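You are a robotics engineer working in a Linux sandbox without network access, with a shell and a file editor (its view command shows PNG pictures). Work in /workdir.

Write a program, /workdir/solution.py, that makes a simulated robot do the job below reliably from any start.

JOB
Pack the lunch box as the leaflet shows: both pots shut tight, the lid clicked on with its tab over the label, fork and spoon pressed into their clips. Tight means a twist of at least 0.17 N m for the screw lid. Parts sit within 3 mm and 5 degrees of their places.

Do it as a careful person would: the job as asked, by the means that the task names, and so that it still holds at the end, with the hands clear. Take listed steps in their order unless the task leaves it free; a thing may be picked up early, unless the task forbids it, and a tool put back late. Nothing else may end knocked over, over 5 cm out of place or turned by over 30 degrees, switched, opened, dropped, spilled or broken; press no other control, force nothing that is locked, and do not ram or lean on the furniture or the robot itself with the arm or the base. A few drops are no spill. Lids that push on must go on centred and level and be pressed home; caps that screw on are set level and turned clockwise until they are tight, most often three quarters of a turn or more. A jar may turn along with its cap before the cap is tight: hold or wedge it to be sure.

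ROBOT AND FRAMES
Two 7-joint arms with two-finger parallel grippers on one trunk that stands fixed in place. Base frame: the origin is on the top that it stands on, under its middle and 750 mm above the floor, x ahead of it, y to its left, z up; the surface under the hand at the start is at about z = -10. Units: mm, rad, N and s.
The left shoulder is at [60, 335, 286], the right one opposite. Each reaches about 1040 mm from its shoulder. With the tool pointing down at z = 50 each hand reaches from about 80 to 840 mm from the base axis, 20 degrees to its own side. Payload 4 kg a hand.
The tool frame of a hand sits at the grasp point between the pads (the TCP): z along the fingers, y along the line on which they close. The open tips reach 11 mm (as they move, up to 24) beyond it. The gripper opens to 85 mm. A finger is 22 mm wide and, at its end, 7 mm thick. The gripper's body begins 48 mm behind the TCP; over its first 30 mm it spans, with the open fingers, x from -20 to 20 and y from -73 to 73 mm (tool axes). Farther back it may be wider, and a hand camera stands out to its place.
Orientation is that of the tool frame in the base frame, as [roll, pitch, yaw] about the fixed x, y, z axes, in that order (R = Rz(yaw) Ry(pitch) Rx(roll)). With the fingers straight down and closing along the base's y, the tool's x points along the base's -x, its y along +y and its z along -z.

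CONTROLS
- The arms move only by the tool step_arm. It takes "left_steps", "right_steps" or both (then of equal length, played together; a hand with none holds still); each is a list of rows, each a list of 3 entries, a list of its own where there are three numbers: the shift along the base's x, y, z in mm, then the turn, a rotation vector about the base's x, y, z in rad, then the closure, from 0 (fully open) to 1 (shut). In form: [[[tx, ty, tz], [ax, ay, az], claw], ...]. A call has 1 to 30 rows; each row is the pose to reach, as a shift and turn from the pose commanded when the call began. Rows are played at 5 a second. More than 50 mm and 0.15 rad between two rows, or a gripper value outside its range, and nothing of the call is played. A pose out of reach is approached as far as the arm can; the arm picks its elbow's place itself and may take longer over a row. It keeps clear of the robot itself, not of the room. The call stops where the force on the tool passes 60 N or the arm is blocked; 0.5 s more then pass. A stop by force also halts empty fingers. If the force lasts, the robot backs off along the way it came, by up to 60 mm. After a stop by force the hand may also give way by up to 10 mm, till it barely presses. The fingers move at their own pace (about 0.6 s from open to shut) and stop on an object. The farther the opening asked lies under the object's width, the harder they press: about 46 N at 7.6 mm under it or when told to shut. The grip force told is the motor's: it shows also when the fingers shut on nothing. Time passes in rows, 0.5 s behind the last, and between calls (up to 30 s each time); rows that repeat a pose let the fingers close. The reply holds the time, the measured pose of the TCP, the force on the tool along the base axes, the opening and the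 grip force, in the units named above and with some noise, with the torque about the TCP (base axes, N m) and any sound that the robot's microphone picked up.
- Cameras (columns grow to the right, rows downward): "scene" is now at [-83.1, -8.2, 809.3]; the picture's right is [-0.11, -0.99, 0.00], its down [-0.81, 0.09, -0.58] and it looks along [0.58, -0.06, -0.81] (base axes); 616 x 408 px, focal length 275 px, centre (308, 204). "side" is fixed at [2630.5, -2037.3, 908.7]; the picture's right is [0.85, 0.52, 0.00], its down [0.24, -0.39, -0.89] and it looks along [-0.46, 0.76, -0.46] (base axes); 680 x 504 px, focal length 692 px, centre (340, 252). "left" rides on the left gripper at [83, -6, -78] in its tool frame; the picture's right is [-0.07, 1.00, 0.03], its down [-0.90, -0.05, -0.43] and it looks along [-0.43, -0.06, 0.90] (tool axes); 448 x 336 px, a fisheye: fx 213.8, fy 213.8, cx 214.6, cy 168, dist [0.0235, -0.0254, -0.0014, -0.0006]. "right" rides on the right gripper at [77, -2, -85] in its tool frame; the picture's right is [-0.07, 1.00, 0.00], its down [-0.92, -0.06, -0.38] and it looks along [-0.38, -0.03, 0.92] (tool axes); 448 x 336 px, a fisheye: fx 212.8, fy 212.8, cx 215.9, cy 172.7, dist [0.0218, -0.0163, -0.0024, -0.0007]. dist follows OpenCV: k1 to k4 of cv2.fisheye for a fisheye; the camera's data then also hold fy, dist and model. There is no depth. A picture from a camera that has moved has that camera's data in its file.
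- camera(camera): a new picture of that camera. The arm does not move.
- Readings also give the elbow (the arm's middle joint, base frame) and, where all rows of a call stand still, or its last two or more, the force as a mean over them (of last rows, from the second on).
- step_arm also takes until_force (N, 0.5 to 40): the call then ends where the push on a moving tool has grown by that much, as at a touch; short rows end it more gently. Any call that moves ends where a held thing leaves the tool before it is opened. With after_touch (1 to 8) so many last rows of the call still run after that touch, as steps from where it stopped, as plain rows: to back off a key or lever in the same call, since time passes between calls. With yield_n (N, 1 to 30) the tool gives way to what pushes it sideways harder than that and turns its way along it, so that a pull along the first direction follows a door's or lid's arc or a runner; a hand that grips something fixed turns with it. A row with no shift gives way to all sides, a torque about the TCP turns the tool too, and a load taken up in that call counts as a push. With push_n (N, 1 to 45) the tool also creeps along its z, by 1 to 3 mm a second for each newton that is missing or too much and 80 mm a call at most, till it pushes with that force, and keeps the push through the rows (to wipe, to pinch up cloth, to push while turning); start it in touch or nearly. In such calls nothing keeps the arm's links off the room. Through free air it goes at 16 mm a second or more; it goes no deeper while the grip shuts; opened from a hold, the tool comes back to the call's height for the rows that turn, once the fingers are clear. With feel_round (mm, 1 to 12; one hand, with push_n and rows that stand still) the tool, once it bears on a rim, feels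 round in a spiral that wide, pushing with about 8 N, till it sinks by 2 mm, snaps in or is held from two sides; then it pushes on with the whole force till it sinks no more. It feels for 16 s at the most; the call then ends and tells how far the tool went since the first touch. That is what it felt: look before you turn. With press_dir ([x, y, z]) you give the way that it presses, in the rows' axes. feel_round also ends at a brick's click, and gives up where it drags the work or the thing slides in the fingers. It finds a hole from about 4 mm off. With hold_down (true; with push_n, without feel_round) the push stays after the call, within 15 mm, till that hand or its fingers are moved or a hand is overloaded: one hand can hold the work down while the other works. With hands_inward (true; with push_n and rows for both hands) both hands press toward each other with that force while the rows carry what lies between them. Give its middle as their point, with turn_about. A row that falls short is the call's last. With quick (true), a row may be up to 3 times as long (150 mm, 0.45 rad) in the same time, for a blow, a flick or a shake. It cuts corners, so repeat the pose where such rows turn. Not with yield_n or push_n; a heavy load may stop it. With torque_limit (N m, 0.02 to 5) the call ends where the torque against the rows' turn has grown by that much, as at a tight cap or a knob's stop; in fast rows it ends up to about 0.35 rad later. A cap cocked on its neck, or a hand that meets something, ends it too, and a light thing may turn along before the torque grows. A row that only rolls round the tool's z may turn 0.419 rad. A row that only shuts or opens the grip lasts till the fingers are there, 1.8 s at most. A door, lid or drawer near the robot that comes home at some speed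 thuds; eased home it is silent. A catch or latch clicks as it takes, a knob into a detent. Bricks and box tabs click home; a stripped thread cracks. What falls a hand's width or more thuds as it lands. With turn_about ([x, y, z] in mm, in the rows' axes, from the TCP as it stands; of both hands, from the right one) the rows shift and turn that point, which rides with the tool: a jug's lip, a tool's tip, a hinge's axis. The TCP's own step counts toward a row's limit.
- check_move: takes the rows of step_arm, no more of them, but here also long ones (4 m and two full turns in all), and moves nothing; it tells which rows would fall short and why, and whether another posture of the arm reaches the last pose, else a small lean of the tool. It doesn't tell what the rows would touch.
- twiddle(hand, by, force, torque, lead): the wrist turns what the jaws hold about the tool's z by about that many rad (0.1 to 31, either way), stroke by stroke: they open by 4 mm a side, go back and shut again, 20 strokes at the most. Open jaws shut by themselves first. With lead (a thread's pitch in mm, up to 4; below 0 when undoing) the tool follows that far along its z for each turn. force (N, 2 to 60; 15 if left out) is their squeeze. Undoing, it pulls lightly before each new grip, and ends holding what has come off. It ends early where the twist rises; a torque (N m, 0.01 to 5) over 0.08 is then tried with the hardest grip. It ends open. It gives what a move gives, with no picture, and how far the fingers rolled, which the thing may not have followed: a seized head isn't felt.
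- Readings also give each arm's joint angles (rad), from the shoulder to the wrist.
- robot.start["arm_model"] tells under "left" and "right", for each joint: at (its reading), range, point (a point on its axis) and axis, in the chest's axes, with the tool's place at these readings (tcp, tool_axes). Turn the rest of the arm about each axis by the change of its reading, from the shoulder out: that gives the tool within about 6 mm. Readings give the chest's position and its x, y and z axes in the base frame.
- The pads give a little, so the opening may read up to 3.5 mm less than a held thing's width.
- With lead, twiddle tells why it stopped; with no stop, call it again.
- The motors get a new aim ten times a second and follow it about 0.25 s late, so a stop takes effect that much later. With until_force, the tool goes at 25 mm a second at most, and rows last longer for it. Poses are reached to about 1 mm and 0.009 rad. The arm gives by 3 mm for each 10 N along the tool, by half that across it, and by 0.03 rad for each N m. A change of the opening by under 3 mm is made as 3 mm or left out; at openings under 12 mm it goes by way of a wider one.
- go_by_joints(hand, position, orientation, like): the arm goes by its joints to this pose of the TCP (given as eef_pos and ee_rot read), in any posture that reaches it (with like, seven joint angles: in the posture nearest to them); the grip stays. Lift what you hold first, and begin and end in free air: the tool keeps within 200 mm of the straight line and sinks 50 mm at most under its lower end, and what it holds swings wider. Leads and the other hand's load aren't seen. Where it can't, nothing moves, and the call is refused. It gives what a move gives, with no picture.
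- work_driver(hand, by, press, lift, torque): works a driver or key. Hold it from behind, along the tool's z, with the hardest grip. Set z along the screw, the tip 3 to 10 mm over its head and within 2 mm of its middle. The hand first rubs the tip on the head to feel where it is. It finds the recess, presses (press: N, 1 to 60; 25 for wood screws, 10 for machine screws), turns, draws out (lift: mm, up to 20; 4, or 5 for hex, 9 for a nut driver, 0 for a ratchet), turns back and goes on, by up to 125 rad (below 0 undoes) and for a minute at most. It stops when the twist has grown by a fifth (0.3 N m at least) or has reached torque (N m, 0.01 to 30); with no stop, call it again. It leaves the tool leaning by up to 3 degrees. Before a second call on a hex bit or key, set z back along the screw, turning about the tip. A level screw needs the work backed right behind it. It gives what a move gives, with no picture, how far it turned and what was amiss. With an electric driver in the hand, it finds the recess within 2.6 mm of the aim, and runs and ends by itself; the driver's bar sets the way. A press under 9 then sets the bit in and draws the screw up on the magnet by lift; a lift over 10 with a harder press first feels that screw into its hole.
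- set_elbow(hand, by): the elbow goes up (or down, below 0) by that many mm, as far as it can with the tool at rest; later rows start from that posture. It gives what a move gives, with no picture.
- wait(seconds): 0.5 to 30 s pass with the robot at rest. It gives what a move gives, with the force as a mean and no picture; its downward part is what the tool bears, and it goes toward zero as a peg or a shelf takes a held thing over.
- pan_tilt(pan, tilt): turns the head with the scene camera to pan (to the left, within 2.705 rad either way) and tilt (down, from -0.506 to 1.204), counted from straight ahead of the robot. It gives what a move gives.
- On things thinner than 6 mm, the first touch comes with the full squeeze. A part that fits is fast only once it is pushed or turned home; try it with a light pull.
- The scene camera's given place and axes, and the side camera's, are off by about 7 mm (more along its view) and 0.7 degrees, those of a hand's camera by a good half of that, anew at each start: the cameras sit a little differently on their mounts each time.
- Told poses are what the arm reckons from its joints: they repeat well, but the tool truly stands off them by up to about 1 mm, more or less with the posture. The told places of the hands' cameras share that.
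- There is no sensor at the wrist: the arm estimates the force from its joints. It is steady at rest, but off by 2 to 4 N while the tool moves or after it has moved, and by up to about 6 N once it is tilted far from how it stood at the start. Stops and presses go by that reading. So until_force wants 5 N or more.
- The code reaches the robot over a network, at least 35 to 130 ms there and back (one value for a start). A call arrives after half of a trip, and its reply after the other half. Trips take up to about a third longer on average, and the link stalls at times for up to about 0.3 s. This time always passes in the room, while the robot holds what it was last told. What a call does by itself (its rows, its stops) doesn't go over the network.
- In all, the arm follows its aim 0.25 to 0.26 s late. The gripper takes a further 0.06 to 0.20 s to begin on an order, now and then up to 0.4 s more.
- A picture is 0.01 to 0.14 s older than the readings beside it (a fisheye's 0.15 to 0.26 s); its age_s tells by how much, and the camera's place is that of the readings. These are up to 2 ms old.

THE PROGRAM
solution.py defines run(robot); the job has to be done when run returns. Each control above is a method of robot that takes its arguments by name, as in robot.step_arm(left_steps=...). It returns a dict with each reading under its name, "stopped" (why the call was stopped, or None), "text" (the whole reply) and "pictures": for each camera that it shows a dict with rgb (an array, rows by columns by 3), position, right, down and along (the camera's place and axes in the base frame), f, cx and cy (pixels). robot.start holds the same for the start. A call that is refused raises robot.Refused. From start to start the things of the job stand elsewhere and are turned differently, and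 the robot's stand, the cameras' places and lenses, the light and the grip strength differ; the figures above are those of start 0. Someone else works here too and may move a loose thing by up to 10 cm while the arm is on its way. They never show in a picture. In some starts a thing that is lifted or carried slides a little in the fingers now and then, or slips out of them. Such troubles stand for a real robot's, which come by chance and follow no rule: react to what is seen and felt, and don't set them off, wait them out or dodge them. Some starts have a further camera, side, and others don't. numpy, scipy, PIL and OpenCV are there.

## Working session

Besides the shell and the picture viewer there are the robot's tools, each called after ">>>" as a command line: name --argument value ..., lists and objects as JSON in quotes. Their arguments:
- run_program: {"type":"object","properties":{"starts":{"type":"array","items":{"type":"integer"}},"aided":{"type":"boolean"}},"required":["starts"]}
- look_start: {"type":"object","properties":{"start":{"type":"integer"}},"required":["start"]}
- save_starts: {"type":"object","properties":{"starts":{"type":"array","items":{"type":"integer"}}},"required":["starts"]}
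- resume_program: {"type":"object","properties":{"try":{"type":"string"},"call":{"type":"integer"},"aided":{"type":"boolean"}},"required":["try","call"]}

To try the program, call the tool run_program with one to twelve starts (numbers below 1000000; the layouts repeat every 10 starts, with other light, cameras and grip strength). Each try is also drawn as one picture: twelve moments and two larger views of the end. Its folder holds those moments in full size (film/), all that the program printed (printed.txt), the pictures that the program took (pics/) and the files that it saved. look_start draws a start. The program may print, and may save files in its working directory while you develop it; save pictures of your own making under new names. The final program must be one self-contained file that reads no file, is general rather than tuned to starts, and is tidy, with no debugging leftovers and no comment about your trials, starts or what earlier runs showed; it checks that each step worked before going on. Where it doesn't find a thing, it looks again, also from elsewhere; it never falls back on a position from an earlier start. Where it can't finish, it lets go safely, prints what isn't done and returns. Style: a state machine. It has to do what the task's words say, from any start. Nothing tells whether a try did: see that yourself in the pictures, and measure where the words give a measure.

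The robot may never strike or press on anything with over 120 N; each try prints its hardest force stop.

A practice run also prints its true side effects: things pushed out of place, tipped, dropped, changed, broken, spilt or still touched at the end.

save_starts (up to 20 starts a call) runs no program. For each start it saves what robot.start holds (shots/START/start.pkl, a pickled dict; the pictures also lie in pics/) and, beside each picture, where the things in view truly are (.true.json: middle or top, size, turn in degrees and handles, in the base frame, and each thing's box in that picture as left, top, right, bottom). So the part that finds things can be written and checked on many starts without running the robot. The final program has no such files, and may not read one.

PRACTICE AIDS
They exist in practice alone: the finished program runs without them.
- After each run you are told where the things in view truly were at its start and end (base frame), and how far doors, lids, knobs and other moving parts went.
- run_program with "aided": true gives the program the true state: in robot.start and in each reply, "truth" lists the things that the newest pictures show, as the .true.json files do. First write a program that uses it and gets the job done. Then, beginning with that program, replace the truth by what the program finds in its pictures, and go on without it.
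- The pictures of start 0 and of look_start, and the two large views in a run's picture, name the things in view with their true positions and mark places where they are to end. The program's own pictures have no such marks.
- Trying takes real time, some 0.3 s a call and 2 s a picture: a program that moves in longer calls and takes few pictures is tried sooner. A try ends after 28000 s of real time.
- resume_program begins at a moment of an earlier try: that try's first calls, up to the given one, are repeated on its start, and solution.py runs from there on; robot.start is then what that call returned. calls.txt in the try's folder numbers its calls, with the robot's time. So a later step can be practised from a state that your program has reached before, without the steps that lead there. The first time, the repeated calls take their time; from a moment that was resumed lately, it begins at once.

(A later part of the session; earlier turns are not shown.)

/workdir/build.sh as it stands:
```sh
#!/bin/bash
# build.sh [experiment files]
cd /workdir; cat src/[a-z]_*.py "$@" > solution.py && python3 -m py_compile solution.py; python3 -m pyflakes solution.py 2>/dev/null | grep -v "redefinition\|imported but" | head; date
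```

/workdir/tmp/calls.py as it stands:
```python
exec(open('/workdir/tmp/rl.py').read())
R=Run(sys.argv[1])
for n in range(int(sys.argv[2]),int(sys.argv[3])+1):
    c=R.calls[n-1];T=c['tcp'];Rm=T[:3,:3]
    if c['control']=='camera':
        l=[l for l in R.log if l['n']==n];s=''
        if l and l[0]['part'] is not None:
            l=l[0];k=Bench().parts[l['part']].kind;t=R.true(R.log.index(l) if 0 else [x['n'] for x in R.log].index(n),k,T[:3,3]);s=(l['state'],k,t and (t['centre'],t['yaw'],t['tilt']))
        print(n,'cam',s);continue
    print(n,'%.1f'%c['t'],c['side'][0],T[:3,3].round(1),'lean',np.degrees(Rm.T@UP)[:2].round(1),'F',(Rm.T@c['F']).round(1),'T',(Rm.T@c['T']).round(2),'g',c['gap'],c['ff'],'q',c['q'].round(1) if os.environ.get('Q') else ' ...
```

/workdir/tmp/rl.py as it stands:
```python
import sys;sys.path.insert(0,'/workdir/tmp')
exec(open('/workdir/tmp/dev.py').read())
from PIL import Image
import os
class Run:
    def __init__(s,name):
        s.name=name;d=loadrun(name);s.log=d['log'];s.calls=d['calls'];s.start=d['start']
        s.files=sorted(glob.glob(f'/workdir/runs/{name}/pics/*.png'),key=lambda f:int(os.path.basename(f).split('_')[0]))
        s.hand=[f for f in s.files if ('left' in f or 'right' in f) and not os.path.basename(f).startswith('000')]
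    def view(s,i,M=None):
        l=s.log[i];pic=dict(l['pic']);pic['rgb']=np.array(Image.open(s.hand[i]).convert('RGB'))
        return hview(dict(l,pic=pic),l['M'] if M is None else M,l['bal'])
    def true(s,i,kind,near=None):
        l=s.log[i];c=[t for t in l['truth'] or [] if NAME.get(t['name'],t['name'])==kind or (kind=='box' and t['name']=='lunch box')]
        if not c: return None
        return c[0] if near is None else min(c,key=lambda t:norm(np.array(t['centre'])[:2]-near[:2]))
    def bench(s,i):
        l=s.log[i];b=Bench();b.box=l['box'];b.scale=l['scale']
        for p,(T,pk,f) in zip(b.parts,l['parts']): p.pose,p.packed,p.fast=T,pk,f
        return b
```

```bash
cd /workdir && ./build.sh exp/log.py && cat exp/log.py | head -150 && cat tmp/ev.sh
```

```text
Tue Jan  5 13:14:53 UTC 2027


import pickle, zlib, time as _time, traceback
np.set_printoptions(precision=2,suppress=True,linewidth=200)
NAME={'mini quiche':'quiche','lunch box lid':'box lid','lunch fork':'fork','lunch spoon':'spoon'}
LOG=[];CALLS=[];TRACE=[];P=[None];LAST=[None]
def note(*a): TRACE.append('%4d %6.1f '%(len(CALLS),P[0].link.readings['time'])+' '.join(str(x) for x in a))
_print=print
def print(*a): _print('[%d]'%len(CALLS),*a);note('>>>',*a)
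_call=Link.call
def call(self,control,**a):
    r=_call(self,control,**a);R=self.readings;pk=P[0];s=pk.hand.side
    if control=='step_arm': s='left' if 'left_steps' in a else 'right'
    if control=='camera' and a['camera']!='scene': s=a['camera']
    h=[h for h in pk.hands if h.side==s][0]
    extra=[l for l in r.get('text','').split('\n') if not l.startswith(('left','right','time','chest','head','stopped'))] if control!='camera' else []
    CALLS.append(dict(control=control,side=s,t=R['time'],tcp=h.tcp,F=h.read('ft_force'),T=h.read('wrist_torque'),gap=h.gap,ff=h.read('finger_force'),q=h.read('joint angles'),stopped=r.get('stopped'),extra=extra,opts={k:v for k,v in a.items() if 'steps' not in k},last=a.get(s+'_steps',[None])[-1],n=len(a.get(s+'_steps',[]))))
    if (r.get('stopped') and 'until' not in str(a.keys())) or any('heard' in e for e in extra): note('   !',(r.get('stopped') or '')[:110],' '.join(extra)[:120])
    if control=='camera' and a['camera']!='scene':
        pic=dict(r['pictures'][s]);pic['rgb']=None;b=pk.bench
        LAST[0]=r.get('truth')
        LOG.append(dict(n=len(CALLS),side=s,pic=pic,truth=r.get('truth'),gap=h.gap,ff=h.squeeze,tcp=h.tcp,M=h.mount_error,bal=h.balance,box=b.box,scale=b.scale,held=pk.held,state=pk.state,part=b.parts.index(pk.part) if pk.part else None,parts=[(p.pose,p.packed,p.fast) for p in b.parts]))
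    return r
Link.call=call
def truepose(t,sc):
    k=NAME.get(t['name'],t['name'])
    T=level(t['centre'],np.radians(t['yaw']))
    V=np.vstack([c for _,c in SHAPES[k]]);mid=(V.min(0)+V.max(0))/2
    if k=='box lid': mid[1]=-4.3
    return T@pose(-mid*sc)
def versus(kind,T,frame):
    c=[t for t in LAST[0] or [] if NAME.get(t['name'],t['name'])==kind]
    if not c or T is None: return ''
    t=min(c,key=lambda t:norm(T[:3,3]-t['centre']));Q=truepose(t,P[0].bench.scale);per=HANDLING[kind].period
    return 'true-est %s yaw %.1f tilt %s'%((frame[:3,:3].T@(Q-T)[:3,3]).round(1),np.degrees(wrap(yaw_of(Q)-yaw_of(T),per)) if per else 0,t.get('tilt'))
_fit=Fit.__init__;FITS=[]
def fit(self,*a,**k): _fit(self,*a,**k);FITS.append((self.merit,self.x))
Fit.__init__=fit
_ih=Bench.in_hand
def in_hand(self,kind,held,first,now,*a):
    n=len(FITS);r=_ih(self,kind,held,first,now,*a);note('   in hand'+' SLID'*(r is not held),*['%.2f %s'%(m,(x*(1,1,1,57,57,57)).round(1)) for m,x in FITS[n:]],versus(kind,now.tcp@held,now.tcp),'gap',P[0].hand.gap);return r
Bench.in_hand=in_hand
_ex=Packer.excess
def excess(self): r=_ex(self);note('   excess %.2f push %.1f'%(r,self.hand.push),self.hand.read('wrist_torque'));return r
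Packer.excess=excess
def wrapstate(name):
    f=getattr(Packer,name)
    def g(self):
        self.state=name;n=len(FITS);r=f(self);b=self.bench;p=self.part;h=self.hand
        m='m '+' '.join('%d'%(100*m) for m,_ in FITS[n:n+13]) if len(FITS)>n else ''
        if name=='choose': note('==',r.name,p and p.kind)
        elif name=='calibrate': note(name,m,b.box[:3,3],b.scale,[(difference(np.eye(4),h.mount_error)*LEVERS,h.balance) for h in self.hands])
        elif name=='check': note(name,h.side,m,' '.join('%s%s'%(q.kind[:3],(b.box[:3,:3].T@b.error(q)[:3])[:2].round(1)) +('%.1f'%np.degrees(b.error(q)[5]) if q.how.period else '') for q in b.parts if q.packed and (q is p or q is p.base or norm(b.error(q)[:2])>1.2)),versus(p.kind,p.pose,b.box))
        elif name in('locate','grasp'): note(name,h.side,m,versus(p.kind,p.pose,h.tcp),'gap',h.gap,h.read('finger_force'),'w %.1f'%h.winding(h.tcp))
        elif name=='seat': note(name,'->',r.name,'d',difference(self.target,h.tcp)[:3],'push %.1f'%h.push,'w %.1f'%h.winding(h.tcp),'yaw %.0f'%np.degrees(wrap(yaw_of(h.tcp)-yaw_of(b.box))))
        elif name=='take_stock': note(name,[(q.kind,versus(q.kind,q.pose,b.box)) for q in b.parts if q is p])
        elif name!='release': note(name,h.side,m)
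        return r
    setattr(Packer,name,g)
for st in State:
    if st is not State.END: wrapstate(st.name.lower())
_lower=Hand.lower
def lower(self,goal,*a):
    r=_lower(self,goal,*a)
    if P[0].state=='seat' and r and P[0].part.how.push: note('   met at %.1f'%(self.tcp[2,3]-P[0].target[2,3]),(inverse(P[0].target)@goal)[:2,3].round(1))
    return r
Hand.lower=lower
_touch=Hand.touch
def touch(self,g):
    r=_touch(self,g)
    if P[0].state in('calibrate','find_label'): note('   touch',self.side,'%.2f'%r)
    return r
Hand.touch=touch
Packer.MOST_TROUBLES=6;Packer.MOST_TRIES=7
def run(robot):
    P[0]=pk=Packer(robot);pk.state=''
    try: pk.run()
    except Exception: note(traceback.format_exc());print(traceback.format_exc().splitlines()[-1])
    finally:
        pickle.dump(dict(log=LOG,calls=CALLS,start=robot.start.get('truth')),open('log.pkl','wb'));open('trace.txt','w').write('\n'.join(TRACE)+'\n')
for r in "$@"; do echo "-- $r"; grep -h "@\|>>>\|thud\|crack\|Error" runs/$r/trace.txt | sed 's/^ *\([0-9]*\) *[0-9.]* /\1 /' | cut -c1-130; done
```

>>> run_program --starts '[400,401,402,403,404,405,406,407,408,409]'

```text
start 400: the program ran to its end; ended at 1355 s after 875 calls; force stops 0; side effects: none; picture: runs/046_start400/film.png
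truly, at the start (base frame, mm): long divider middle [362.0, -115.0, 21.0], turned -71.0 degrees; short divider middle [607.0, -219.0, 21.0], turned 76.0 degrees; short divider middle [596.0, -10.0, 21.0], turned -85.0 degrees; dip pot middle [364.0, 30.0, 19.0], turned 94.0 degrees; raisin pot middle [422.0, 194.0, 19.0], turned -100.0 degrees; baking cup middle [517.0, 42.0, 13.0], turned 94.0 degrees; mini quiche middle [580.0, 109.0, 15.0], turned -102.0 degrees; baking cup middle [511.0, 125.0, 13.0], turned 94.0 degrees; mini quiche middle [368.0, 103.0, 15.0], turned -149.0 degrees; clementine middle [483.0, 206.0, 21.0], turned 29.0 degrees; ice pack middle [349.0, 205.0, 14.0], turned -12.0 degrees; snap lid middle [422.0, 49.0, 7.0], turned -153.0 degrees; screw lid middle [438.0, 110.0, 7.0], turned 60.0 degrees; lunch box lid middle [460.0, -374.0, 16.0], turned -86.0 degrees; lunch fork middle [574.0, -383.0, 13.0], turned -76.0 degrees; lunch spoon middle [628.0, -373.0, 13.0], turned 94.0 degrees
truly, at the end (base frame, mm): long divider middle [485.0, -130.0, 24.0], turned -88.0 degrees; short divider middle [484.0, -94.0, 24.0], turned 2.0 degrees; short divider middle [487.0, -165.0, 24.0], turned -178.0 degrees; dip pot middle [452.0, -202.0, 23.0], turned 93.0 degrees; raisin pot middle [524.0, -198.0, 23.0], turned -75.0 degrees; baking cup middle [449.0, -132.0, 16.0], turned 102.0 degrees; mini quiche middle [520.0, -127.0, 21.0], turned 2.0 degrees; baking cup middle [521.0, -128.0, 16.0], turned -167.0 degrees; mini quiche middle [450.0, -131.0, 21.0], turned -59.0 degrees; clementine middle [445.0, -60.0, 25.0], turned 88.0 degrees; ice pack middle [518.0, -59.0, 18.0], turned -89.0 degrees; snap lid middle [452.0, -202.0, 38.0], turned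 146.0 degrees; screw lid middle [524.0, -198.0, 38.0], turned -102.0 degrees; lunch box lid middle [489.0, -129.0, 60.0], turned 92.0 degrees; lunch fork middle [529.0, -129.0, 65.0], turned 92.0 degrees; lunch spoon middle [442.0, -133.0, 65.0], turned 92.0 degrees
[875] The lunch box is packed.

start 401: the program ran to its end; ended at 1325 s after 853 calls; force stops 0; side effects: none; picture: runs/046_start401/film.png
truly, at the start (base frame, mm): long divider middle [314.0, -135.0, 26.0], turned -54.0 degrees; short divider middle [583.0, -63.0, 26.0], turned -68.0 degrees; short divider middle [479.0, 80.0, 26.0], turned -54.0 degrees; dip pot middle [161.0, 144.0, 25.0], turned 31.0 degrees; raisin pot middle [184.0, 85.0, 25.0], turned 28.0 degrees; baking cup middle [370.0, 102.0, 18.0], turned 126.0 degrees; mini quiche middle [227.0, 186.0, 20.0], turned 112.0 degrees; baking cup middle [320.0, 171.0, 18.0], turned 126.0 degrees; mini quiche middle [270.0, 228.0, 20.0], turned 17.0 degrees; clementine middle [245.0, -6.0, 26.0], turned 142.0 degrees; ice pack middle [393.0, 197.0, 19.0], turned 163.0 degrees; snap lid middle [246.0, 125.0, 13.0], turned -72.0 degrees; screw lid middle [292.0, 52.0, 13.0], turned 145.0 degrees; lunch box lid middle [546.0, -304.0, 21.0], turned -69.0 degrees; lunch fork middle [640.0, -204.0, 18.0], turned 122.0 degrees; lunch spoon middle [687.0, -196.0, 18.0], turned 126.0 degrees
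truly, at the end (base frame, mm): long divider middle [434.0, -67.0, 30.0], turned -54.0 degrees; short divider middle [414.0, -38.0, 30.0], turned -144.0 degrees; short divider middle [455.0, -96.0, 30.0], turned 36.0 degrees; dip pot middle [447.0, -145.0, 28.0], turned 32.0 degrees; raisin pot middle [506.0, -102.0, 28.0], turned -80.0 degrees; baking cup middle [404.0, -87.0, 21.0], turned 70.0 degrees; mini quiche middle [463.0, -44.0, 26.0], turned 37.0 degrees; baking cup middle [463.0, -44.0, 21.0], turned -154.0 degrees; mini quiche middle [404.0, -87.0, 26.0], turned 32.0 degrees; clementine middle [361.0, -31.0, 30.0], turned -53.0 degrees; ice pack middle [422.0, 13.0, 23.0], turned 127.0 degrees; snap lid middle [447.0, -145.0, 43.0], turned 123.0 degrees; screw lid middle [506.0, -102.0, 43.0], turned -153.0 degrees; lunch box lid middle [437.0, -64.0, 66.0], turned 126.0 degrees; lunch fork middle [471.0, -41.0, 71.0], turned 126.0 degrees; lunch spoon middle [400.0, -94.0, 71.0], turned 126.0 degrees
[853] The lunch box is packed.

start 402: the program ran to its end; ended at 1387 s after 922 calls; force stops 0; side effects: none; picture: runs/046_start402/film.png
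truly, at the start (base frame, mm): long divider middle [341.0, -109.0, 22.0], turned -71.0 degrees; short divider middle [592.0, -179.0, 22.0], turned 114.0 degrees; short divider middle [578.0, -9.0, 22.0], turned 118.0 degrees; dip pot middle [311.0, 111.0, 21.0], turned -128.0 degrees; raisin pot middle [321.0, 51.0, 21.0], turned -65.0 degrees; baking cup middle [496.0, 61.0, 14.0], turned 95.0 degrees; mini quiche middle [566.0, 134.0, 16.0], turned 3.0 degrees; baking cup middle [488.0, 145.0, 14.0], turned 95.0 degrees; mini quiche middle [302.0, 204.0, 16.0], turned -97.0 degrees; clementine middle [458.0, 246.0, 23.0], turned -159.0 degrees; ice pack middle [392.0, 232.0, 16.0], turned -60.0 degrees; snap lid middle [401.0, 39.0, 9.0], turned 89.0 degrees; screw lid middle [399.0, 124.0, 9.0], turned 136.0 degrees; lunch box lid middle [450.0, -381.0, 18.0], turned -94.0 degrees; lunch fork middle [569.0, -360.0, 14.0], turned -85.0 degrees; lunch spoon middle [609.0, -347.0, 15.0], turned 84.0 degrees
truly, at the end (base frame, mm): long divider middle [467.0, -113.0, 26.0], turned -85.0 degrees; short divider middle [470.0, -148.0, 26.0], turned -175.0 degrees; short divider middle [464.0, -77.0, 26.0], turned 5.0 degrees; dip pot middle [437.0, -186.0, 25.0], turned 157.0 degrees; raisin pot middle [510.0, -181.0, 25.0], turned 159.0 degrees; baking cup middle [431.0, -116.0, 18.0], turned 104.0 degrees; mini quiche middle [503.0, -110.0, 23.0], turned 77.0 degrees; baking cup middle [504.0, -110.0, 18.0], turned -167.0 degrees; mini quiche middle [431.0, -116.0, 23.0], turned -111.0 degrees; clementine middle [425.0, -44.0, 27.0], turned 81.0 degrees; ice pack middle [498.0, -38.0, 19.0], turned -86.0 degrees; snap lid middle [437.0, -186.0, 40.0], turned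 149.0 degrees; screw lid middle [510.0, -181.0, 40.0], turned 94.0 degrees; lunch box lid middle [472.0, -112.0, 62.0], turned 95.0 degrees; lunch fork middle [512.0, -110.0, 68.0], turned 95.0 degrees; lunch spoon middle [424.0, -118.0, 68.0], turned 95.0 degrees
[569] CARRY: the quiche has slipped from the fingers
[922] The lunch box is packed.

start 403: the program ran to its end; ended at 1368 s after 880 calls; force stops 0; side effects: none; picture: runs/046_start403/film.png
truly, at the start (base frame, mm): long divider middle [348.0, -66.0, 23.0], turned -87.0 degrees; short divider middle [604.0, -157.0, 23.0], turned 109.0 degrees; short divider middle [592.0, 25.0, 23.0], turned 117.0 degrees; dip pot middle [433.0, 273.0, 21.0], turned 133.0 degrees; raisin pot middle [517.0, 298.0, 21.0], turned 26.0 degrees; baking cup middle [512.0, 119.0, 14.0], turned 93.0 degrees; mini quiche middle [360.0, 193.0, 16.0], turned -42.0 degrees; baking cup middle [508.0, 206.0, 14.0], turned 93.0 degrees; mini quiche middle [351.0, 127.0, 16.0], turned 63.0 degrees; clementine middle [349.0, 278.0, 23.0], turned 179.0 degrees; ice pack middle [586.0, 210.0, 16.0], turned 54.0 degrees; snap lid middle [444.0, 188.0, 9.0], turned -160.0 degrees; screw lid middle [414.0, 100.0, 9.0], turned -90.0 degrees; lunch box lid middle [436.0, -345.0, 18.0], turned -91.0 degrees; lunch fork middle [552.0, -339.0, 14.0], turned -95.0 degrees; lunch spoon middle [614.0, -332.0, 15.0], turned 84.0 degrees
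truly, at the end (base frame, mm): long divider middle [473.0, -61.0, 26.0], turned -88.0 degrees; short divider middle [472.0, -25.0, 26.0], turned -178.0 degrees; short divider middle [474.0, -98.0, 26.0], turned 2.0 degrees; dip pot middle [437.0, -137.0, 25.0], turned 103.0 degrees; raisin pot middle [514.0, -135.0, 25.0], turned -143.0 degrees; baking cup middle [436.0, -62.0, 18.0], turned 171.0 degrees; mini quiche middle [512.0, -60.0, 23.0], turned -57.0 degrees; baking cup middle [511.0, -60.0, 18.0], turned 58.0 degrees; mini quiche middle [436.0, -62.0, 23.0], turned -13.0 degrees; clementine middle [432.0, 12.0, 27.0], turned 148.0 degrees; ice pack middle [509.0, 14.0, 20.0], turned -89.0 degrees; snap lid middle [437.0, -137.0, 41.0], turned -161.0 degrees; screw lid middle [514.0, -135.0, 41.0], turned -104.0 degrees; lunch box lid middle [478.0, -61.0, 63.0], turned 92.0 degrees; lunch fork middle [520.0, -61.0, 70.0], turned 91.0 degrees; lunch spoon middle [428.0, -65.0, 70.0], turned 92.0 degrees
[880] The lunch box is packed.

start 404: the program ran to its end; ended at 1629 s after 1013 calls; force stops 0; side effects: none; picture: runs/046_start404/film.png
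truly, at the start (base frame, mm): long divider middle [338.0, -110.0, 23.0], turned -79.0 degrees; short divider middle [590.0, -158.0, 23.0], turned 66.0 degrees; short divider middle [577.0, 19.0, 23.0], turned 78.0 degrees; dip pot middle [303.0, 221.0, 21.0], turned -1.0 degrees; raisin pot middle [316.0, 160.0, 21.0], turned 21.0 degrees; baking cup middle [491.0, 91.0, 14.0], turned 98.0 degrees; mini quiche middle [409.0, 247.0, 16.0], turned 137.0 degrees; baking cup middle [480.0, 175.0, 14.0], turned 98.0 degrees; mini quiche middle [469.0, 259.0, 16.0], turned 179.0 degrees; clementine middle [327.0, 92.0, 23.0], turned -62.0 degrees; ice pack middle [553.0, 169.0, 16.0], turned -121.0 degrees; snap lid middle [407.0, 176.0, 9.0], turned -25.0 degrees; screw lid middle [425.0, 70.0, 9.0], turned 131.0 degrees; lunch box lid middle [453.0, -332.0, 18.0], turned -87.0 degrees; lunch fork middle [572.0, -330.0, 15.0], turned -89.0 degrees; lunch spoon middle [629.0, -323.0, 15.0], turned 98.0 degrees
truly, at the end (base frame, mm): long divider middle [470.0, -88.0, 27.0], turned -82.0 degrees; short divider middle [475.0, -123.0, 27.0], turned 8.0 degrees; short divider middle [465.0, -53.0, 27.0], turned 8.0 degrees; dip pot middle [443.0, -163.0, 25.0], turned -17.0 degrees; raisin pot middle [516.0, -153.0, 25.0], turned -55.0 degrees; baking cup middle [507.0, -83.0, 18.0], turned 108.0 degrees; mini quiche middle [432.0, -93.0, 23.0], turned -163.0 degrees; baking cup middle [433.0, -93.0, 18.0], turned -2.0 degrees; mini quiche middle [507.0, -83.0, 23.0], turned 154.0 degrees; clementine middle [424.0, -23.0, 27.0], turned 42.0 degrees; ice pack middle [497.0, -13.0, 20.0], turned 97.0 degrees; snap lid middle [443.0, -163.0, 40.0], turned -26.0 degrees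; screw lid middle [516.0, -153.0, 40.0], turned 163.0 degrees; lunch box lid middle [474.0, -87.0, 62.0], turned 98.0 degrees; lunch fork middle [515.0, -83.0, 68.0], turned 98.0 degrees; lunch spoon middle [427.0, -96.0, 68.0], turned 98.0 degrees
[118] SEAT: the long divider stops 28 mm over its place
[266] GRASP: the fingers met something on their way down to the raisin pot
[672] CARRY: the quiche has slipped from the fingers
[1013] The lunch box is packed.

start 405: the program ran to its end; ended at 1512 s after 967 calls; force stops 0; side effects: none; picture: runs/046_start405/film.png
truly, at the start (base frame, mm): long divider middle [327.0, -14.0, 25.0], turned -82.0 degrees; short divider middle [582.0, -90.0, 25.0], turned -59.0 degrees; short divider middle [570.0, 102.0, 25.0], turned -78.0 degrees; dip pot middle [424.0, 354.0, 23.0], turned 171.0 degrees; raisin pot middle [363.0, 317.0, 23.0], turned 3.0 degrees; baking cup middle [468.0, 180.0, 16.0], turned 98.0 degrees; mini quiche middle [300.0, 311.0, 18.0], turned 127.0 degrees; baking cup middle [456.0, 264.0, 16.0], turned 98.0 degrees; mini quiche middle [312.0, 137.0, 18.0], turned -159.0 degrees; clementine middle [308.0, 227.0, 25.0], turned -172.0 degrees; ice pack middle [529.0, 264.0, 18.0], turned 5.0 degrees; snap lid middle [382.0, 243.0, 11.0], turned 167.0 degrees; screw lid middle [403.0, 163.0, 11.0], turned -8.0 degrees; lunch box lid middle [439.0, -279.0, 20.0], turned -80.0 degrees; lunch fork middle [568.0, -249.0, 16.0], turned -70.0 degrees; lunch spoon middle [605.0, -246.0, 17.0], turned 102.0 degrees
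truly, at the end (base frame, mm): long divider middle [445.0, 2.0, 29.0], turned -83.0 degrees; short divider middle [449.0, -33.0, 29.0], turned 8.0 degrees; short divider middle [440.0, 38.0, 29.0], turned 8.0 degrees; dip pot middle [417.0, -74.0, 27.0], turned 124.0 degrees; raisin pot middle [490.0, -64.0, 27.0], turned -172.0 degrees; baking cup middle [408.0, -3.0, 20.0], turned 88.0 degrees; mini quiche middle [409.0, -4.0, 25.0], turned 23.0 degrees; baking cup middle [482.0, 8.0, 20.0], turned 64.0 degrees; mini quiche middle [482.0, 7.0, 25.0], turned 80.0 degrees; clementine middle [399.0, 69.0, 29.0], turned -172.0 degrees; ice pack middle [472.0, 78.0, 22.0], turned -83.0 degrees; snap lid middle [417.0, -74.0, 42.0], turned -118.0 degrees; screw lid middle [490.0, -64.0, 42.0], turned -52.0 degrees; lunch box lid middle [449.0, 3.0, 64.0], turned 98.0 degrees; lunch fork middle [489.0, 7.0, 70.0], turned 98.0 degrees; lunch spoon middle [401.0, -6.0, 70.0], turned 98.0 degrees
[682] CARRY: the ice pack has slipped from the fingers
[967] The lunch box is packed.

start 406: the program ran to its end; ended at 2405 s after 1241 calls; force stops 0; side effects: none; picture: runs/046_start406/film.png
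truly, at the start (base frame, mm): long divider middle [342.0, -123.0, 21.0], turned -53.0 degrees; short divider middle [559.0, -59.0, 21.0], turned 116.0 degrees; short divider middle [480.0, 109.0, 21.0], turned -50.0 degrees; dip pot middle [229.0, 200.0, 19.0], turned -152.0 degrees; raisin pot middle [187.0, 75.0, 19.0], turned 43.0 degrees; baking cup middle [371.0, 108.0, 13.0], turned 127.0 degrees; mini quiche middle [165.0, 157.0, 15.0], turned -122.0 degrees; baking cup middle [321.0, 175.0, 13.0], turned 127.0 degrees; mini quiche middle [394.0, 210.0, 15.0], turned -152.0 degrees; clementine middle [239.0, -7.0, 21.0], turned -141.0 degrees; ice pack middle [266.0, 253.0, 14.0], turned -38.0 degrees; snap lid middle [272.0, 122.0, 8.0], turned -16.0 degrees; screw lid middle [303.0, 43.0, 8.0], turned 31.0 degrees; lunch box lid middle [564.0, -274.0, 16.0], turned 133.0 degrees; lunch fork middle [649.0, -208.0, 13.0], turned 127.0 degrees; lunch spoon middle [700.0, -176.0, 13.0], turned 124.0 degrees
truly, at the end (base frame, mm): long divider middle [436.0, -56.0, 25.0], turned -53.0 degrees; short divider middle [414.0, -28.0, 25.0], turned -143.0 degrees; short divider middle [457.0, -83.0, 25.0], turned 37.0 degrees; dip pot middle [449.0, -133.0, 23.0], turned -137.0 degrees; raisin pot middle [507.0, -90.0, 23.0], turned 78.0 degrees; baking cup middle [407.0, -78.0, 17.0], turned 147.0 degrees; mini quiche middle [407.0, -77.0, 29.0], turned 101.0 degrees; baking cup middle [462.0, -34.0, 16.0], turned 138.0 degrees; mini quiche middle [461.0, -35.0, 21.0], turned -121.0 degrees; clementine middle [239.0, -7.0, 21.0], turned -141.0 degrees; ice pack middle [266.0, 253.0, 14.0], turned -38.0 degrees; snap lid middle [449.0, -133.0, 38.0], turned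 -90.0 degrees; screw lid middle [507.0, -90.0, 38.0], turned -71.0 degrees; lunch box lid middle [564.0, -274.0, 16.0], turned 133.0 degrees; lunch fork middle [649.0, -207.0, 13.0], turned 127.0 degrees; lunch spoon middle [700.0, -176.0, 13.0], turned 124.0 degrees
[626] CARRY: the quiche has slipped from the fingers
[734] SEARCH: the quiche is not in sight
[819] SEARCH: the right arm fell short by 649 mm
[941] SEARCH: the quiche is not in sight
[1155] SEARCH: the right arm fell short by 652 mm
[1240] SEARCH: the right arm fell short by 651 mm
[1241] Not done: quiche, ice pack, clementine, box lid, fork, spoon

start 407: the program ran to its end; ended at 1339 s after 876 calls; force stops 2, the hardest at 63 N; side effects: none; picture: runs/046_start407/film.png
truly, at the start (base frame, mm): long divider middle [332.0, -60.0, 25.0], turned -86.0 degrees; short divider middle [600.0, -119.0, 25.0], turned -73.0 degrees; short divider middle [584.0, 47.0, 25.0], turned -58.0 degrees; dip pot middle [354.0, 110.0, 24.0], turned 37.0 degrees; raisin pot middle [459.0, 330.0, 24.0], turned 132.0 degrees; baking cup middle [493.0, 146.0, 17.0], turned 96.0 degrees; mini quiche middle [571.0, 245.0, 19.0], turned -143.0 degrees; baking cup middle [484.0, 232.0, 17.0], turned 96.0 degrees; mini quiche middle [319.0, 308.0, 19.0], turned 173.0 degrees; clementine middle [319.0, 234.0, 26.0], turned -167.0 degrees; ice pack middle [397.0, 321.0, 18.0], turned 103.0 degrees; snap lid middle [428.0, 133.0, 11.0], turned 33.0 degrees; screw lid middle [418.0, 201.0, 11.0], turned 175.0 degrees; lunch box lid middle [445.0, -287.0, 20.0], turned 86.0 degrees; lunch fork middle [582.0, -279.0, 17.0], turned -83.0 degrees; lunch spoon middle [620.0, -280.0, 17.0], turned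 96.0 degrees
truly, at the end (base frame, mm): long divider middle [465.0, -33.0, 29.0], turned -85.0 degrees; short divider middle [468.0, -69.0, 29.0], turned -175.0 degrees; short divider middle [461.0, 3.0, 29.0], turned 5.0 degrees; dip pot middle [435.0, -110.0, 27.0], turned -83.0 degrees; raisin pot middle [509.0, -102.0, 27.0], turned 147.0 degrees; baking cup middle [427.0, -37.0, 20.0], turned 176.0 degrees; mini quiche middle [503.0, -29.0, 26.0], turned -174.0 degrees; baking cup middle [503.0, -29.0, 20.0], turned 62.0 degrees; mini quiche middle [426.0, -37.0, 26.0], turned 172.0 degrees; clementine middle [420.0, 36.0, 29.0], turned 178.0 degrees; ice pack middle [495.0, 43.0, 22.0], turned 94.0 degrees; snap lid middle [435.0, -110.0, 43.0], turned 33.0 degrees; screw lid middle [509.0, -102.0, 43.0], turned 170.0 degrees; lunch box lid middle [469.0, -33.0, 65.0], turned 95.0 degrees; lunch fork middle [510.0, -30.0, 71.0], turned 96.0 degrees; lunch spoon middle [420.0, -39.0, 71.0], turned 95.0 degrees
[876] The lunch box is packed.

start 408: the program ran to its end; ended at 1453 s after 948 calls; force stops 0; side effects: none; picture: runs/046_start408/film.png
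truly, at the start (base frame, mm): long divider middle [322.0, -49.0, 26.0], turned 96.0 degrees; short divider middle [571.0, -62.0, 26.0], turned 111.0 degrees; short divider middle [560.0, 112.0, 26.0], turned -58.0 degrees; dip pot middle [309.0, 207.0, 24.0], turned -26.0 degrees; raisin pot middle [367.0, 339.0, 24.0], turned 178.0 degrees; baking cup middle [473.0, 166.0, 17.0], turned 98.0 degrees; mini quiche middle [306.0, 142.0, 19.0], turned 104.0 degrees; baking cup middle [461.0, 251.0, 17.0], turned 98.0 degrees; mini quiche middle [547.0, 263.0, 19.0], turned 153.0 degrees; clementine middle [315.0, 297.0, 26.0], turned 167.0 degrees; ice pack middle [445.0, 342.0, 19.0], turned -15.0 degrees; snap lid middle [409.0, 150.0, 12.0], turned -44.0 degrees; screw lid middle [372.0, 240.0, 12.0], turned -3.0 degrees; lunch box lid middle [437.0, -263.0, 21.0], turned -86.0 degrees; lunch fork middle [567.0, -257.0, 18.0], turned 98.0 degrees; lunch spoon middle [618.0, -266.0, 18.0], turned 112.0 degrees
truly, at the end (base frame, mm): long divider middle [451.0, -12.0, 30.0], turned 98.0 degrees; short divider middle [456.0, -47.0, 30.0], turned 8.0 degrees; short divider middle [446.0, 24.0, 30.0], turned 8.0 degrees; dip pot middle [422.0, -89.0, 28.0], turned -43.0 degrees; raisin pot middle [498.0, -78.0, 28.0], turned -74.0 degrees; baking cup middle [413.0, -16.0, 21.0], turned 89.0 degrees; mini quiche middle [413.0, -17.0, 26.0], turned 26.0 degrees; baking cup middle [488.0, -6.0, 21.0], turned -26.0 degrees; mini quiche middle [488.0, -5.0, 26.0], turned 15.0 degrees; clementine middle [403.0, 54.0, 30.0], turned 152.0 degrees; ice pack middle [478.0, 64.0, 23.0], turned -81.0 degrees; snap lid middle [422.0, -89.0, 43.0], turned -134.0 degrees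; screw lid middle [498.0, -78.0, 43.0], turned -3.0 degrees; lunch box lid middle [455.0, -11.0, 66.0], turned 98.0 degrees; lunch fork middle [495.0, -7.0, 72.0], turned 98.0 degrees; lunch spoon middle [407.0, -20.0, 72.0], turned 98.0 degrees
[948] The lunch box is packed.

start 409: the program ran to its end; ended at 1644 s after 960 calls; force stops 0; side effects: none; picture: runs/046_start409/film.png
truly, at the start (base frame, mm): long divider middle [323.0, -18.0, 27.0], turned -102.0 degrees; short divider middle [531.0, -156.0, 27.0], turned 50.0 degrees; short divider middle [574.0, -2.0, 27.0], turned 83.0 degrees; dip pot middle [373.0, 119.0, 26.0], turned -29.0 degrees; raisin pot middle [479.0, 296.0, 26.0], turned 83.0 degrees; baking cup middle [516.0, 101.0, 19.0], turned 78.0 degrees; mini quiche middle [383.0, 201.0, 21.0], turned -67.0 degrees; baking cup middle [533.0, 182.0, 19.0], turned 78.0 degrees; mini quiche middle [535.0, 254.0, 21.0], turned 73.0 degrees; clementine middle [407.0, 280.0, 28.0], turned 75.0 degrees; ice pack middle [599.0, 153.0, 20.0], turned 165.0 degrees; snap lid middle [469.0, 206.0, 14.0], turned 100.0 degrees; screw lid middle [442.0, 98.0, 14.0], turned 104.0 degrees; lunch box lid middle [343.0, -280.0, 22.0], turned -112.0 degrees; lunch fork middle [457.0, -317.0, 19.0], turned -102.0 degrees; lunch spoon middle [507.0, -314.0, 20.0], turned 69.0 degrees
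truly, at the end (base frame, mm): long divider middle [434.0, -54.0, 31.0], turned -102.0 degrees; short divider middle [427.0, -88.0, 31.0], turned 168.0 degrees; short divider middle [441.0, -20.0, 31.0], turned 168.0 degrees; dip pot middle [383.0, -115.0, 29.0], turned -151.0 degrees; raisin pot middle [454.0, -131.0, 29.0], turned 117.0 degrees; baking cup middle [398.0, -46.0, 23.0], turned 44.0 degrees; mini quiche middle [398.0, -47.0, 28.0], turned 173.0 degrees; baking cup middle [469.0, -62.0, 23.0], turned 158.0 degrees; mini quiche middle [470.0, -62.0, 28.0], turned 28.0 degrees; clementine middle [407.0, 280.0, 28.0], turned 75.0 degrees; ice pack middle [467.0, 211.0, 21.0], turned -102.0 degrees; snap lid middle [383.0, -115.0, 44.0], turned -34.0 degrees; screw lid middle [454.0, -131.0, 44.0], turned 91.0 degrees; lunch box lid middle [343.0, -280.0, 22.0], turned -112.0 degrees; lunch fork middle [457.0, -317.0, 19.0], turned -102.0 degrees; lunch spoon middle [507.0, -314.0, 20.0], turned 69.0 degrees
[925] HAND_OVER: the right arm fell short by 59 mm
[926] RECOVER: the right arm was stopped: stopped in row 8 (right hand): the arm was blocked (hand on the other arm); the commanded pose is now the measured one
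[927] RECOVER: the right arm was stopped: stopped in row 8 (right hand): the arm was blocked (hand on the other arm); the commanded pose is now the measured one
[928] RECOVER: the right arm was stopped: stopped in row 8 (right hand): the arm was blocked (hand on the other arm); the commanded pose is now the measured one
[929] RECOVER: the right arm was stopped: stopped in row 9 (right hand): the arm was blocked (hand on the other arm); the commanded pose is now the measured one
[960] Not done: ice pack, clementine, box lid, fork, spoon
```

```bash
cd /workdir && awk '$1>=590' runs/046_start406/trace.txt | cut -c1-190 | head -50; echo ------; awk '$1>=630' runs/046_start409/trace.txt | cut -c1-190 | head -70
```

```text
 592  941.8    in hand 0.68 [-2.1  0.   1.9  0.   0.3  0. ] 0.75 [-0.1  0.   0.6  0.  -0.4 -0. ]  gap 43.5
 594  943.6    in hand 0.68 [-2.1  0.   1.9  0.   0.3  0. ] 0.72 [ 0.7 -0.9 -0.   0.  -0.6  0. ]  gap 43.5
 595  945.2 carry right m 68 75 90 90 91 80 91 91 68 71
 600  951.9 seat -> RELEASE d [0.26 0.32 4.51] push 1.2 w 0.8 yaw -45
 609  965.9 check right m 92 74 74 75 75 75 75 49 49 51 98 73 73 sho[-0.3 -3.6]0.2 sho[-0.1 -3.4]0.2 bak[-0.4 -0.9] qui[-1.5  0.9] 
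 609  965.9 == LOCATE quiche
 613  973.7 locate right m 90 90  gap 85.2 0.2 w 0.1
 622  984.3    ! stopped in row 3 (right hand): the held thing left the tool; the commanded pose is now the measured one 
 623  984.3 grasp right m 66  gap 45.6 3.1 w 0.1
 626  990.1    in hand SLID 0.56 [-2.6 -0.   2.2  0.   0.1  0. ] 0.75 [-0.5  0.  -0.5  0.   1.  -0. ]  gap 43.2
 626  990.1 >>> CARRY: the quiche has slipped from the fingers
 626  990.1 recover right 
 648 1039.9 take_stock [('quiche', '')]
 648 1039.9 == SEARCH quiche
 734 1225.1 >>> SEARCH: the quiche is not in sight
 734 1225.1 recover right 
 755 1269.5 take_stock [('quiche', '')]
 755 1269.5 == SEARCH quiche
 819 1424.7 >>> SEARCH: the right arm fell short by 649 mm
 819 1424.7 recover right 
 839 1466.6 take_stock [('quiche', '')]
 839 1466.6 == SEARCH quiche
 941 1719.0 >>> SEARCH: the quiche is not in sight
 941 1719.0 recover left 
 961 1764.0 take_stock [('quiche', '')]
 961 1764.0 == SEARCH quiche
1055 1971.3 search left m 1 0 0 26 23 17 16 26 26 27 24 20 25
1068 1999.9 retrieve left 
1075 2012.6 drag left 
1075 2012.6 == SEARCH quiche
1155 2195.0 >>> SEARCH: the right arm fell short by 652 mm
1155 2195.0 recover right 
1172 2225.8 take_stock [('quiche', '')]
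1172 2225.8 == SEARCH quiche
1240 2400.2 >>> SEARCH: the right arm fell short by 651 mm
1241 2405.2 >>> Not done: quiche, ice pack, clementine, box lid, fork, spoon
1241 2405.2 finish right 
------
 644  981.2 take_stock [('ice pack', '')]
 644  981.2 == SEARCH ice pack
 661 1020.3 search left m 67 67 68 67 93 93 67
 670 1040.5    in hand 0.43 [-0.4 -0.9  1.3  0.   1.  -0.4] 0.45 [ 0.2 -0.8  0.1  0.  -0.1 -0.3]  gap 51.7
 670 1040.5 retrieve left m 42 44
 681 1069.7 hand_over right 
 690 1087.0 set_back right 
 690 1087.0 == SEARCH ice pack
 708 1120.6 search left m 56 95 96 95 56 55 95
 718 1139.0    in hand 0.52 [-0.4  0.2  0.9  0.  -0.6 -0.3] 0.52 [ 0.   0.3  1.2  0.  -0.8 -0.2]  gap 51.3
 718 1139.0 retrieve left m 52 52
 733 1172.5 hand_over right 
 742 1192.2 set_back right 
 742 1192.2 == SEARCH ice pack
 760 1227.9 search left m 55 55 70 70 95 95 70
 770 1246.4    in hand 0.54 [-0.2  0.   0.2  0.   0.1 -0.1] 0.53 [ 0.3  0.8  1.   0.  -1.  -0.2]  gap 51.3
 770 1246.4 retrieve left m 54 52
 782 1277.3 hand_over right 
 792 1297.3 set_back right 
 792 1297.3 == SEARCH ice pack
 808 1324.3 search right m 55 95 95 95 55 55 95
 821 1353.2    in hand 0.27 [-1.3  0.4  0.5  0.  -0.   0.1] 0.52 [-0.7 -0.   0.6  0.   0.1  0.2]  gap 51.3
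 821 1353.2 retrieve left m 26 51
 836 1385.9 hand_over right 
 846 1406.2 set_back right 
 846 1406.2 == SEARCH ice pack
 863 1436.5 search left m 54 67 67 67 92 92 67
 874 1457.6    in hand 0.43 [ 0.4  0.2  1.   0.  -1.1 -0.2] 0.46 [ 0.8  0.2  0.7  0.  -1.  -0.1]  gap 51.3
 874 1457.6 retrieve left m 43 45
 888 1488.9 hand_over right 
 894 1502.9 set_back right 
 894 1502.9 == SEARCH ice pack
 911 1533.8 search left m 56 96 96 95 56 56 95
 923 1562.3    in hand 0.58 [-0.2  0.2  0.6  0.  -0.5  0.1] 0.56 [ 0.1 -0.1  0.2  0.  -0.6  0.1]  gap 51.3
 923 1562.3 retrieve right m 58 56
 925 1569.1 >>> HAND_OVER: the right arm fell short by 59 mm
 926 1571.6    ! stopped in row 8 (right hand): the arm was blocked (hand on the other arm); the commanded pose is now the meas stops so far: 1
 926 1571.6 >>> RECOVER: the right arm was stopped: stopped in row 8 (right hand): the arm was blocked (hand on the other arm); the commanded pose is now the measured one
 927 1574.0    ! stopped in row 8 (right hand): the arm was blocked (hand on the other arm); the commanded pose is now the meas stops so far: 2
 927 1574.0 >>> RECOVER: the right arm was stopped: stopped in row 8 (right hand): the arm was blocked (hand on the other arm); the commanded pose is now the measured one
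 928 1576.5    ! stopped in row 8 (right hand): the arm was blocked (hand on the other arm); the commanded pose is now the meas stops so far: 3
 928 1576.5 >>> RECOVER: the right arm was stopped: stopped in row 8 (right hand): the arm was blocked (hand on the other arm); the commanded pose is now the measured one
 929 1579.1    ! stopped in row 9 (right hand): the arm was blocked (hand on the other arm); the commanded pose is now the meas stops so far: 4
 929 1579.1 >>> RECOVER: the right arm was stopped: stopped in row 9 (right hand): the arm was blocked (hand on the other arm); the commanded pose is now the measured one
 940 1595.5 recover right 
 958 1629.1 take_stock [('ice pack', '')]
 958 1629.1 == FINISH ice pack
 960 1644.0 >>> Not done: ice pack, clementine, box lid, fork, spoon
 960 1644.0 finish left 
```

View /workdir/runs/046_start406/film.png

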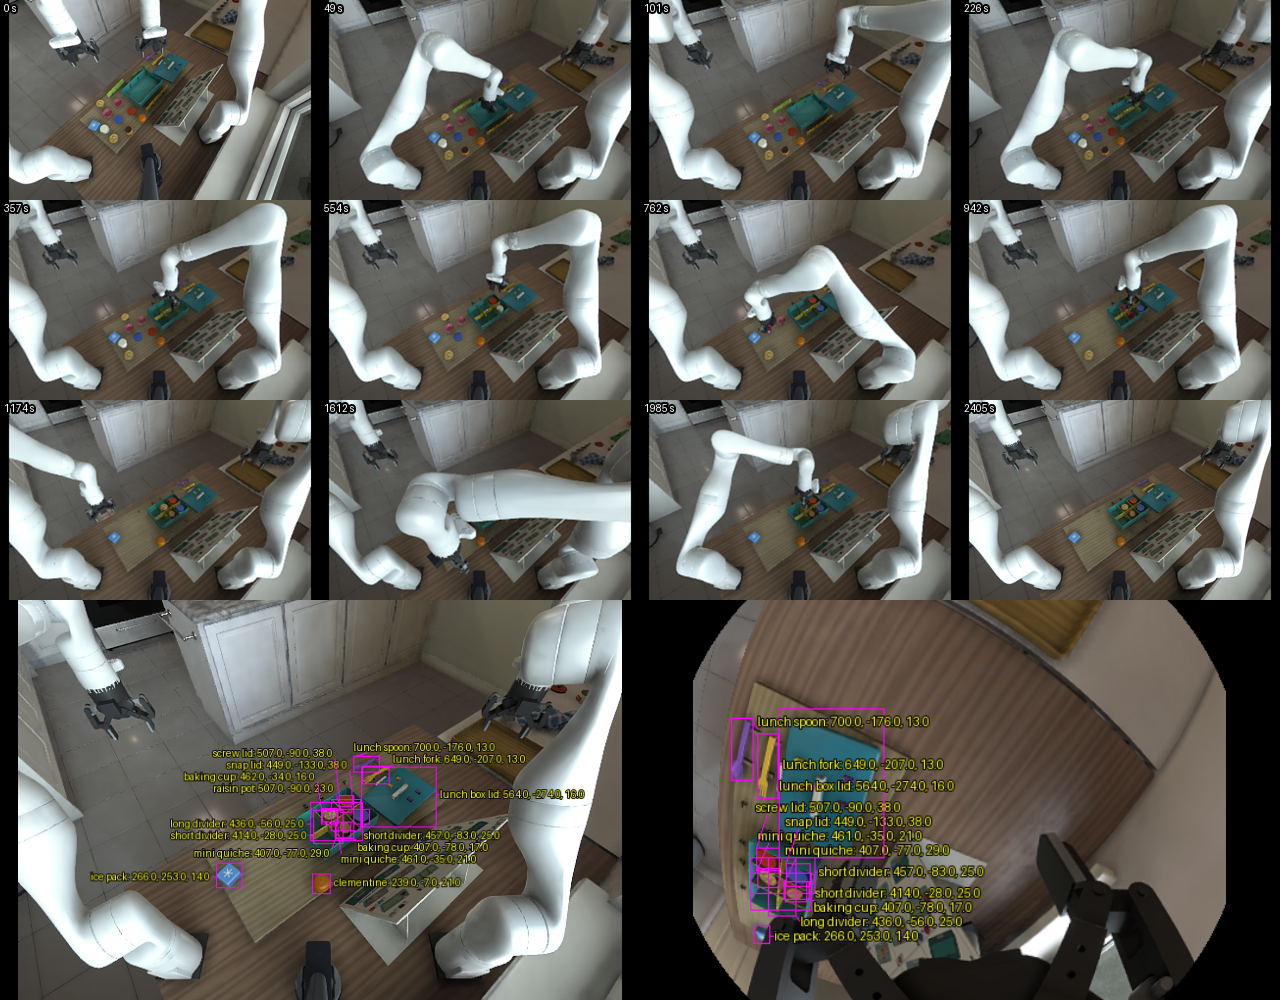

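```bash
cd /workdir && cat tmp/show.py | head -40; python3 tmp/calls.py 046_start406 616 632 | cut -c1-200; python3 tmp/show.py 046_start406:623,626,629,631,652,654,656,658
```

```text
exec(open('/workdir/tmp/rl.py').read())
ims=[]
for a in sys.argv[1:]:
    name,ns=a.split(':');R=Run(name)
    for n in ns.split(','):
        i=max(j for j,l in enumerate(R.log) if l['n']<=int(n));ims.append(draw(R.view(i),[],full=True,size=448))
mont(ims,3)
616 977.5 r [162.6 155.6  62. ] lean [-0.   0.1] F [2.  0.8 1. ] T [ 0.12 -0.3   0.08] g 61.2 0.0 q  n 1  
617 979.5 r [162.7 155.4  36.4] lean [-0.1  0.1] F [ 1.8  0.1 -0.3] T [ 0.12 -0.31  0.03] g 61.2 0.2 q  n 7 6  
618 cam ('grasp', 'quiche', None)
619 980.9 r [162.7 155.7  37.9] lean [-0.   0.1] F [ 1.9  0.4 -0.5] T [ 0.24 -0.28  0.13] g 61.2 0.0 q  n 1  
620 981.8 r [162.6 155.1  37.4] lean [-0.1 -0.4] F [ 2.1  0.  -1.3] T [ 0.04 -0.4   0.06] g 61.2 0.1 q  n 1  
621 982.6 r [162.5 155.1  37.3] lean [0.  0.2] F [ 1.1 -0.5 -1.7] T [ 0.13 -0.32  0.05] g 61.2 0.0 q  n 1  
622 984.3 r [162.3 154.9  37.4] lean [0.3 0.2] F [ 2.2 -0.6 -0.2] T [ 0.01 -0.56 -0.02] g 45.6 3.1 q  n 3 row 3 (right hand): the held thing left the tool; 
623 cam ('grasp', 'quiche', None)
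624 986.7 r [162.6 155.   98.3] lean [0.4 0.2] F [ 2.4 -1.7  0.7] T [-0.05 -0.48  0.22] g 43.2 3.0 q  n 6  
625 990.1 r [ 399.4 -113.8   97.8] lean [0.1 0.1] F [ 2.3 -0.4  0.6] T [ 0.04 -0.51  0.09] g 43.2 3.7 q  n 14  
626 cam ('carry', 'quiche', None)
627 993.4 r [ 585.8 -250.4  260.7] lean [0.2 0.1] F [0.9 0.6 0.6] T [ 0.38 -0.18  0.05] g 84.9 0.0 q  n 11  
628 cam ('take_stock', 'quiche', None)
629 996.9 r [ 585.8 -249.9  262. ] lean [-0.2 -0.2] F [ 1.  -0.6  0.2] T [-0.09 -0.27  0.1 ] g 84.9 0.0 q  n 12  
630 cam ('take_stock', 'quiche', None)
631 1000.6 r [ 585.5 -250.1  260.8] lean [0.  0.1] F [-0.5  0.1  0.4] T [-0.08  0.15  0.04] g 84.9 0.1 q  n 13  
632 cam ('take_stock', 'quiche', None)
```

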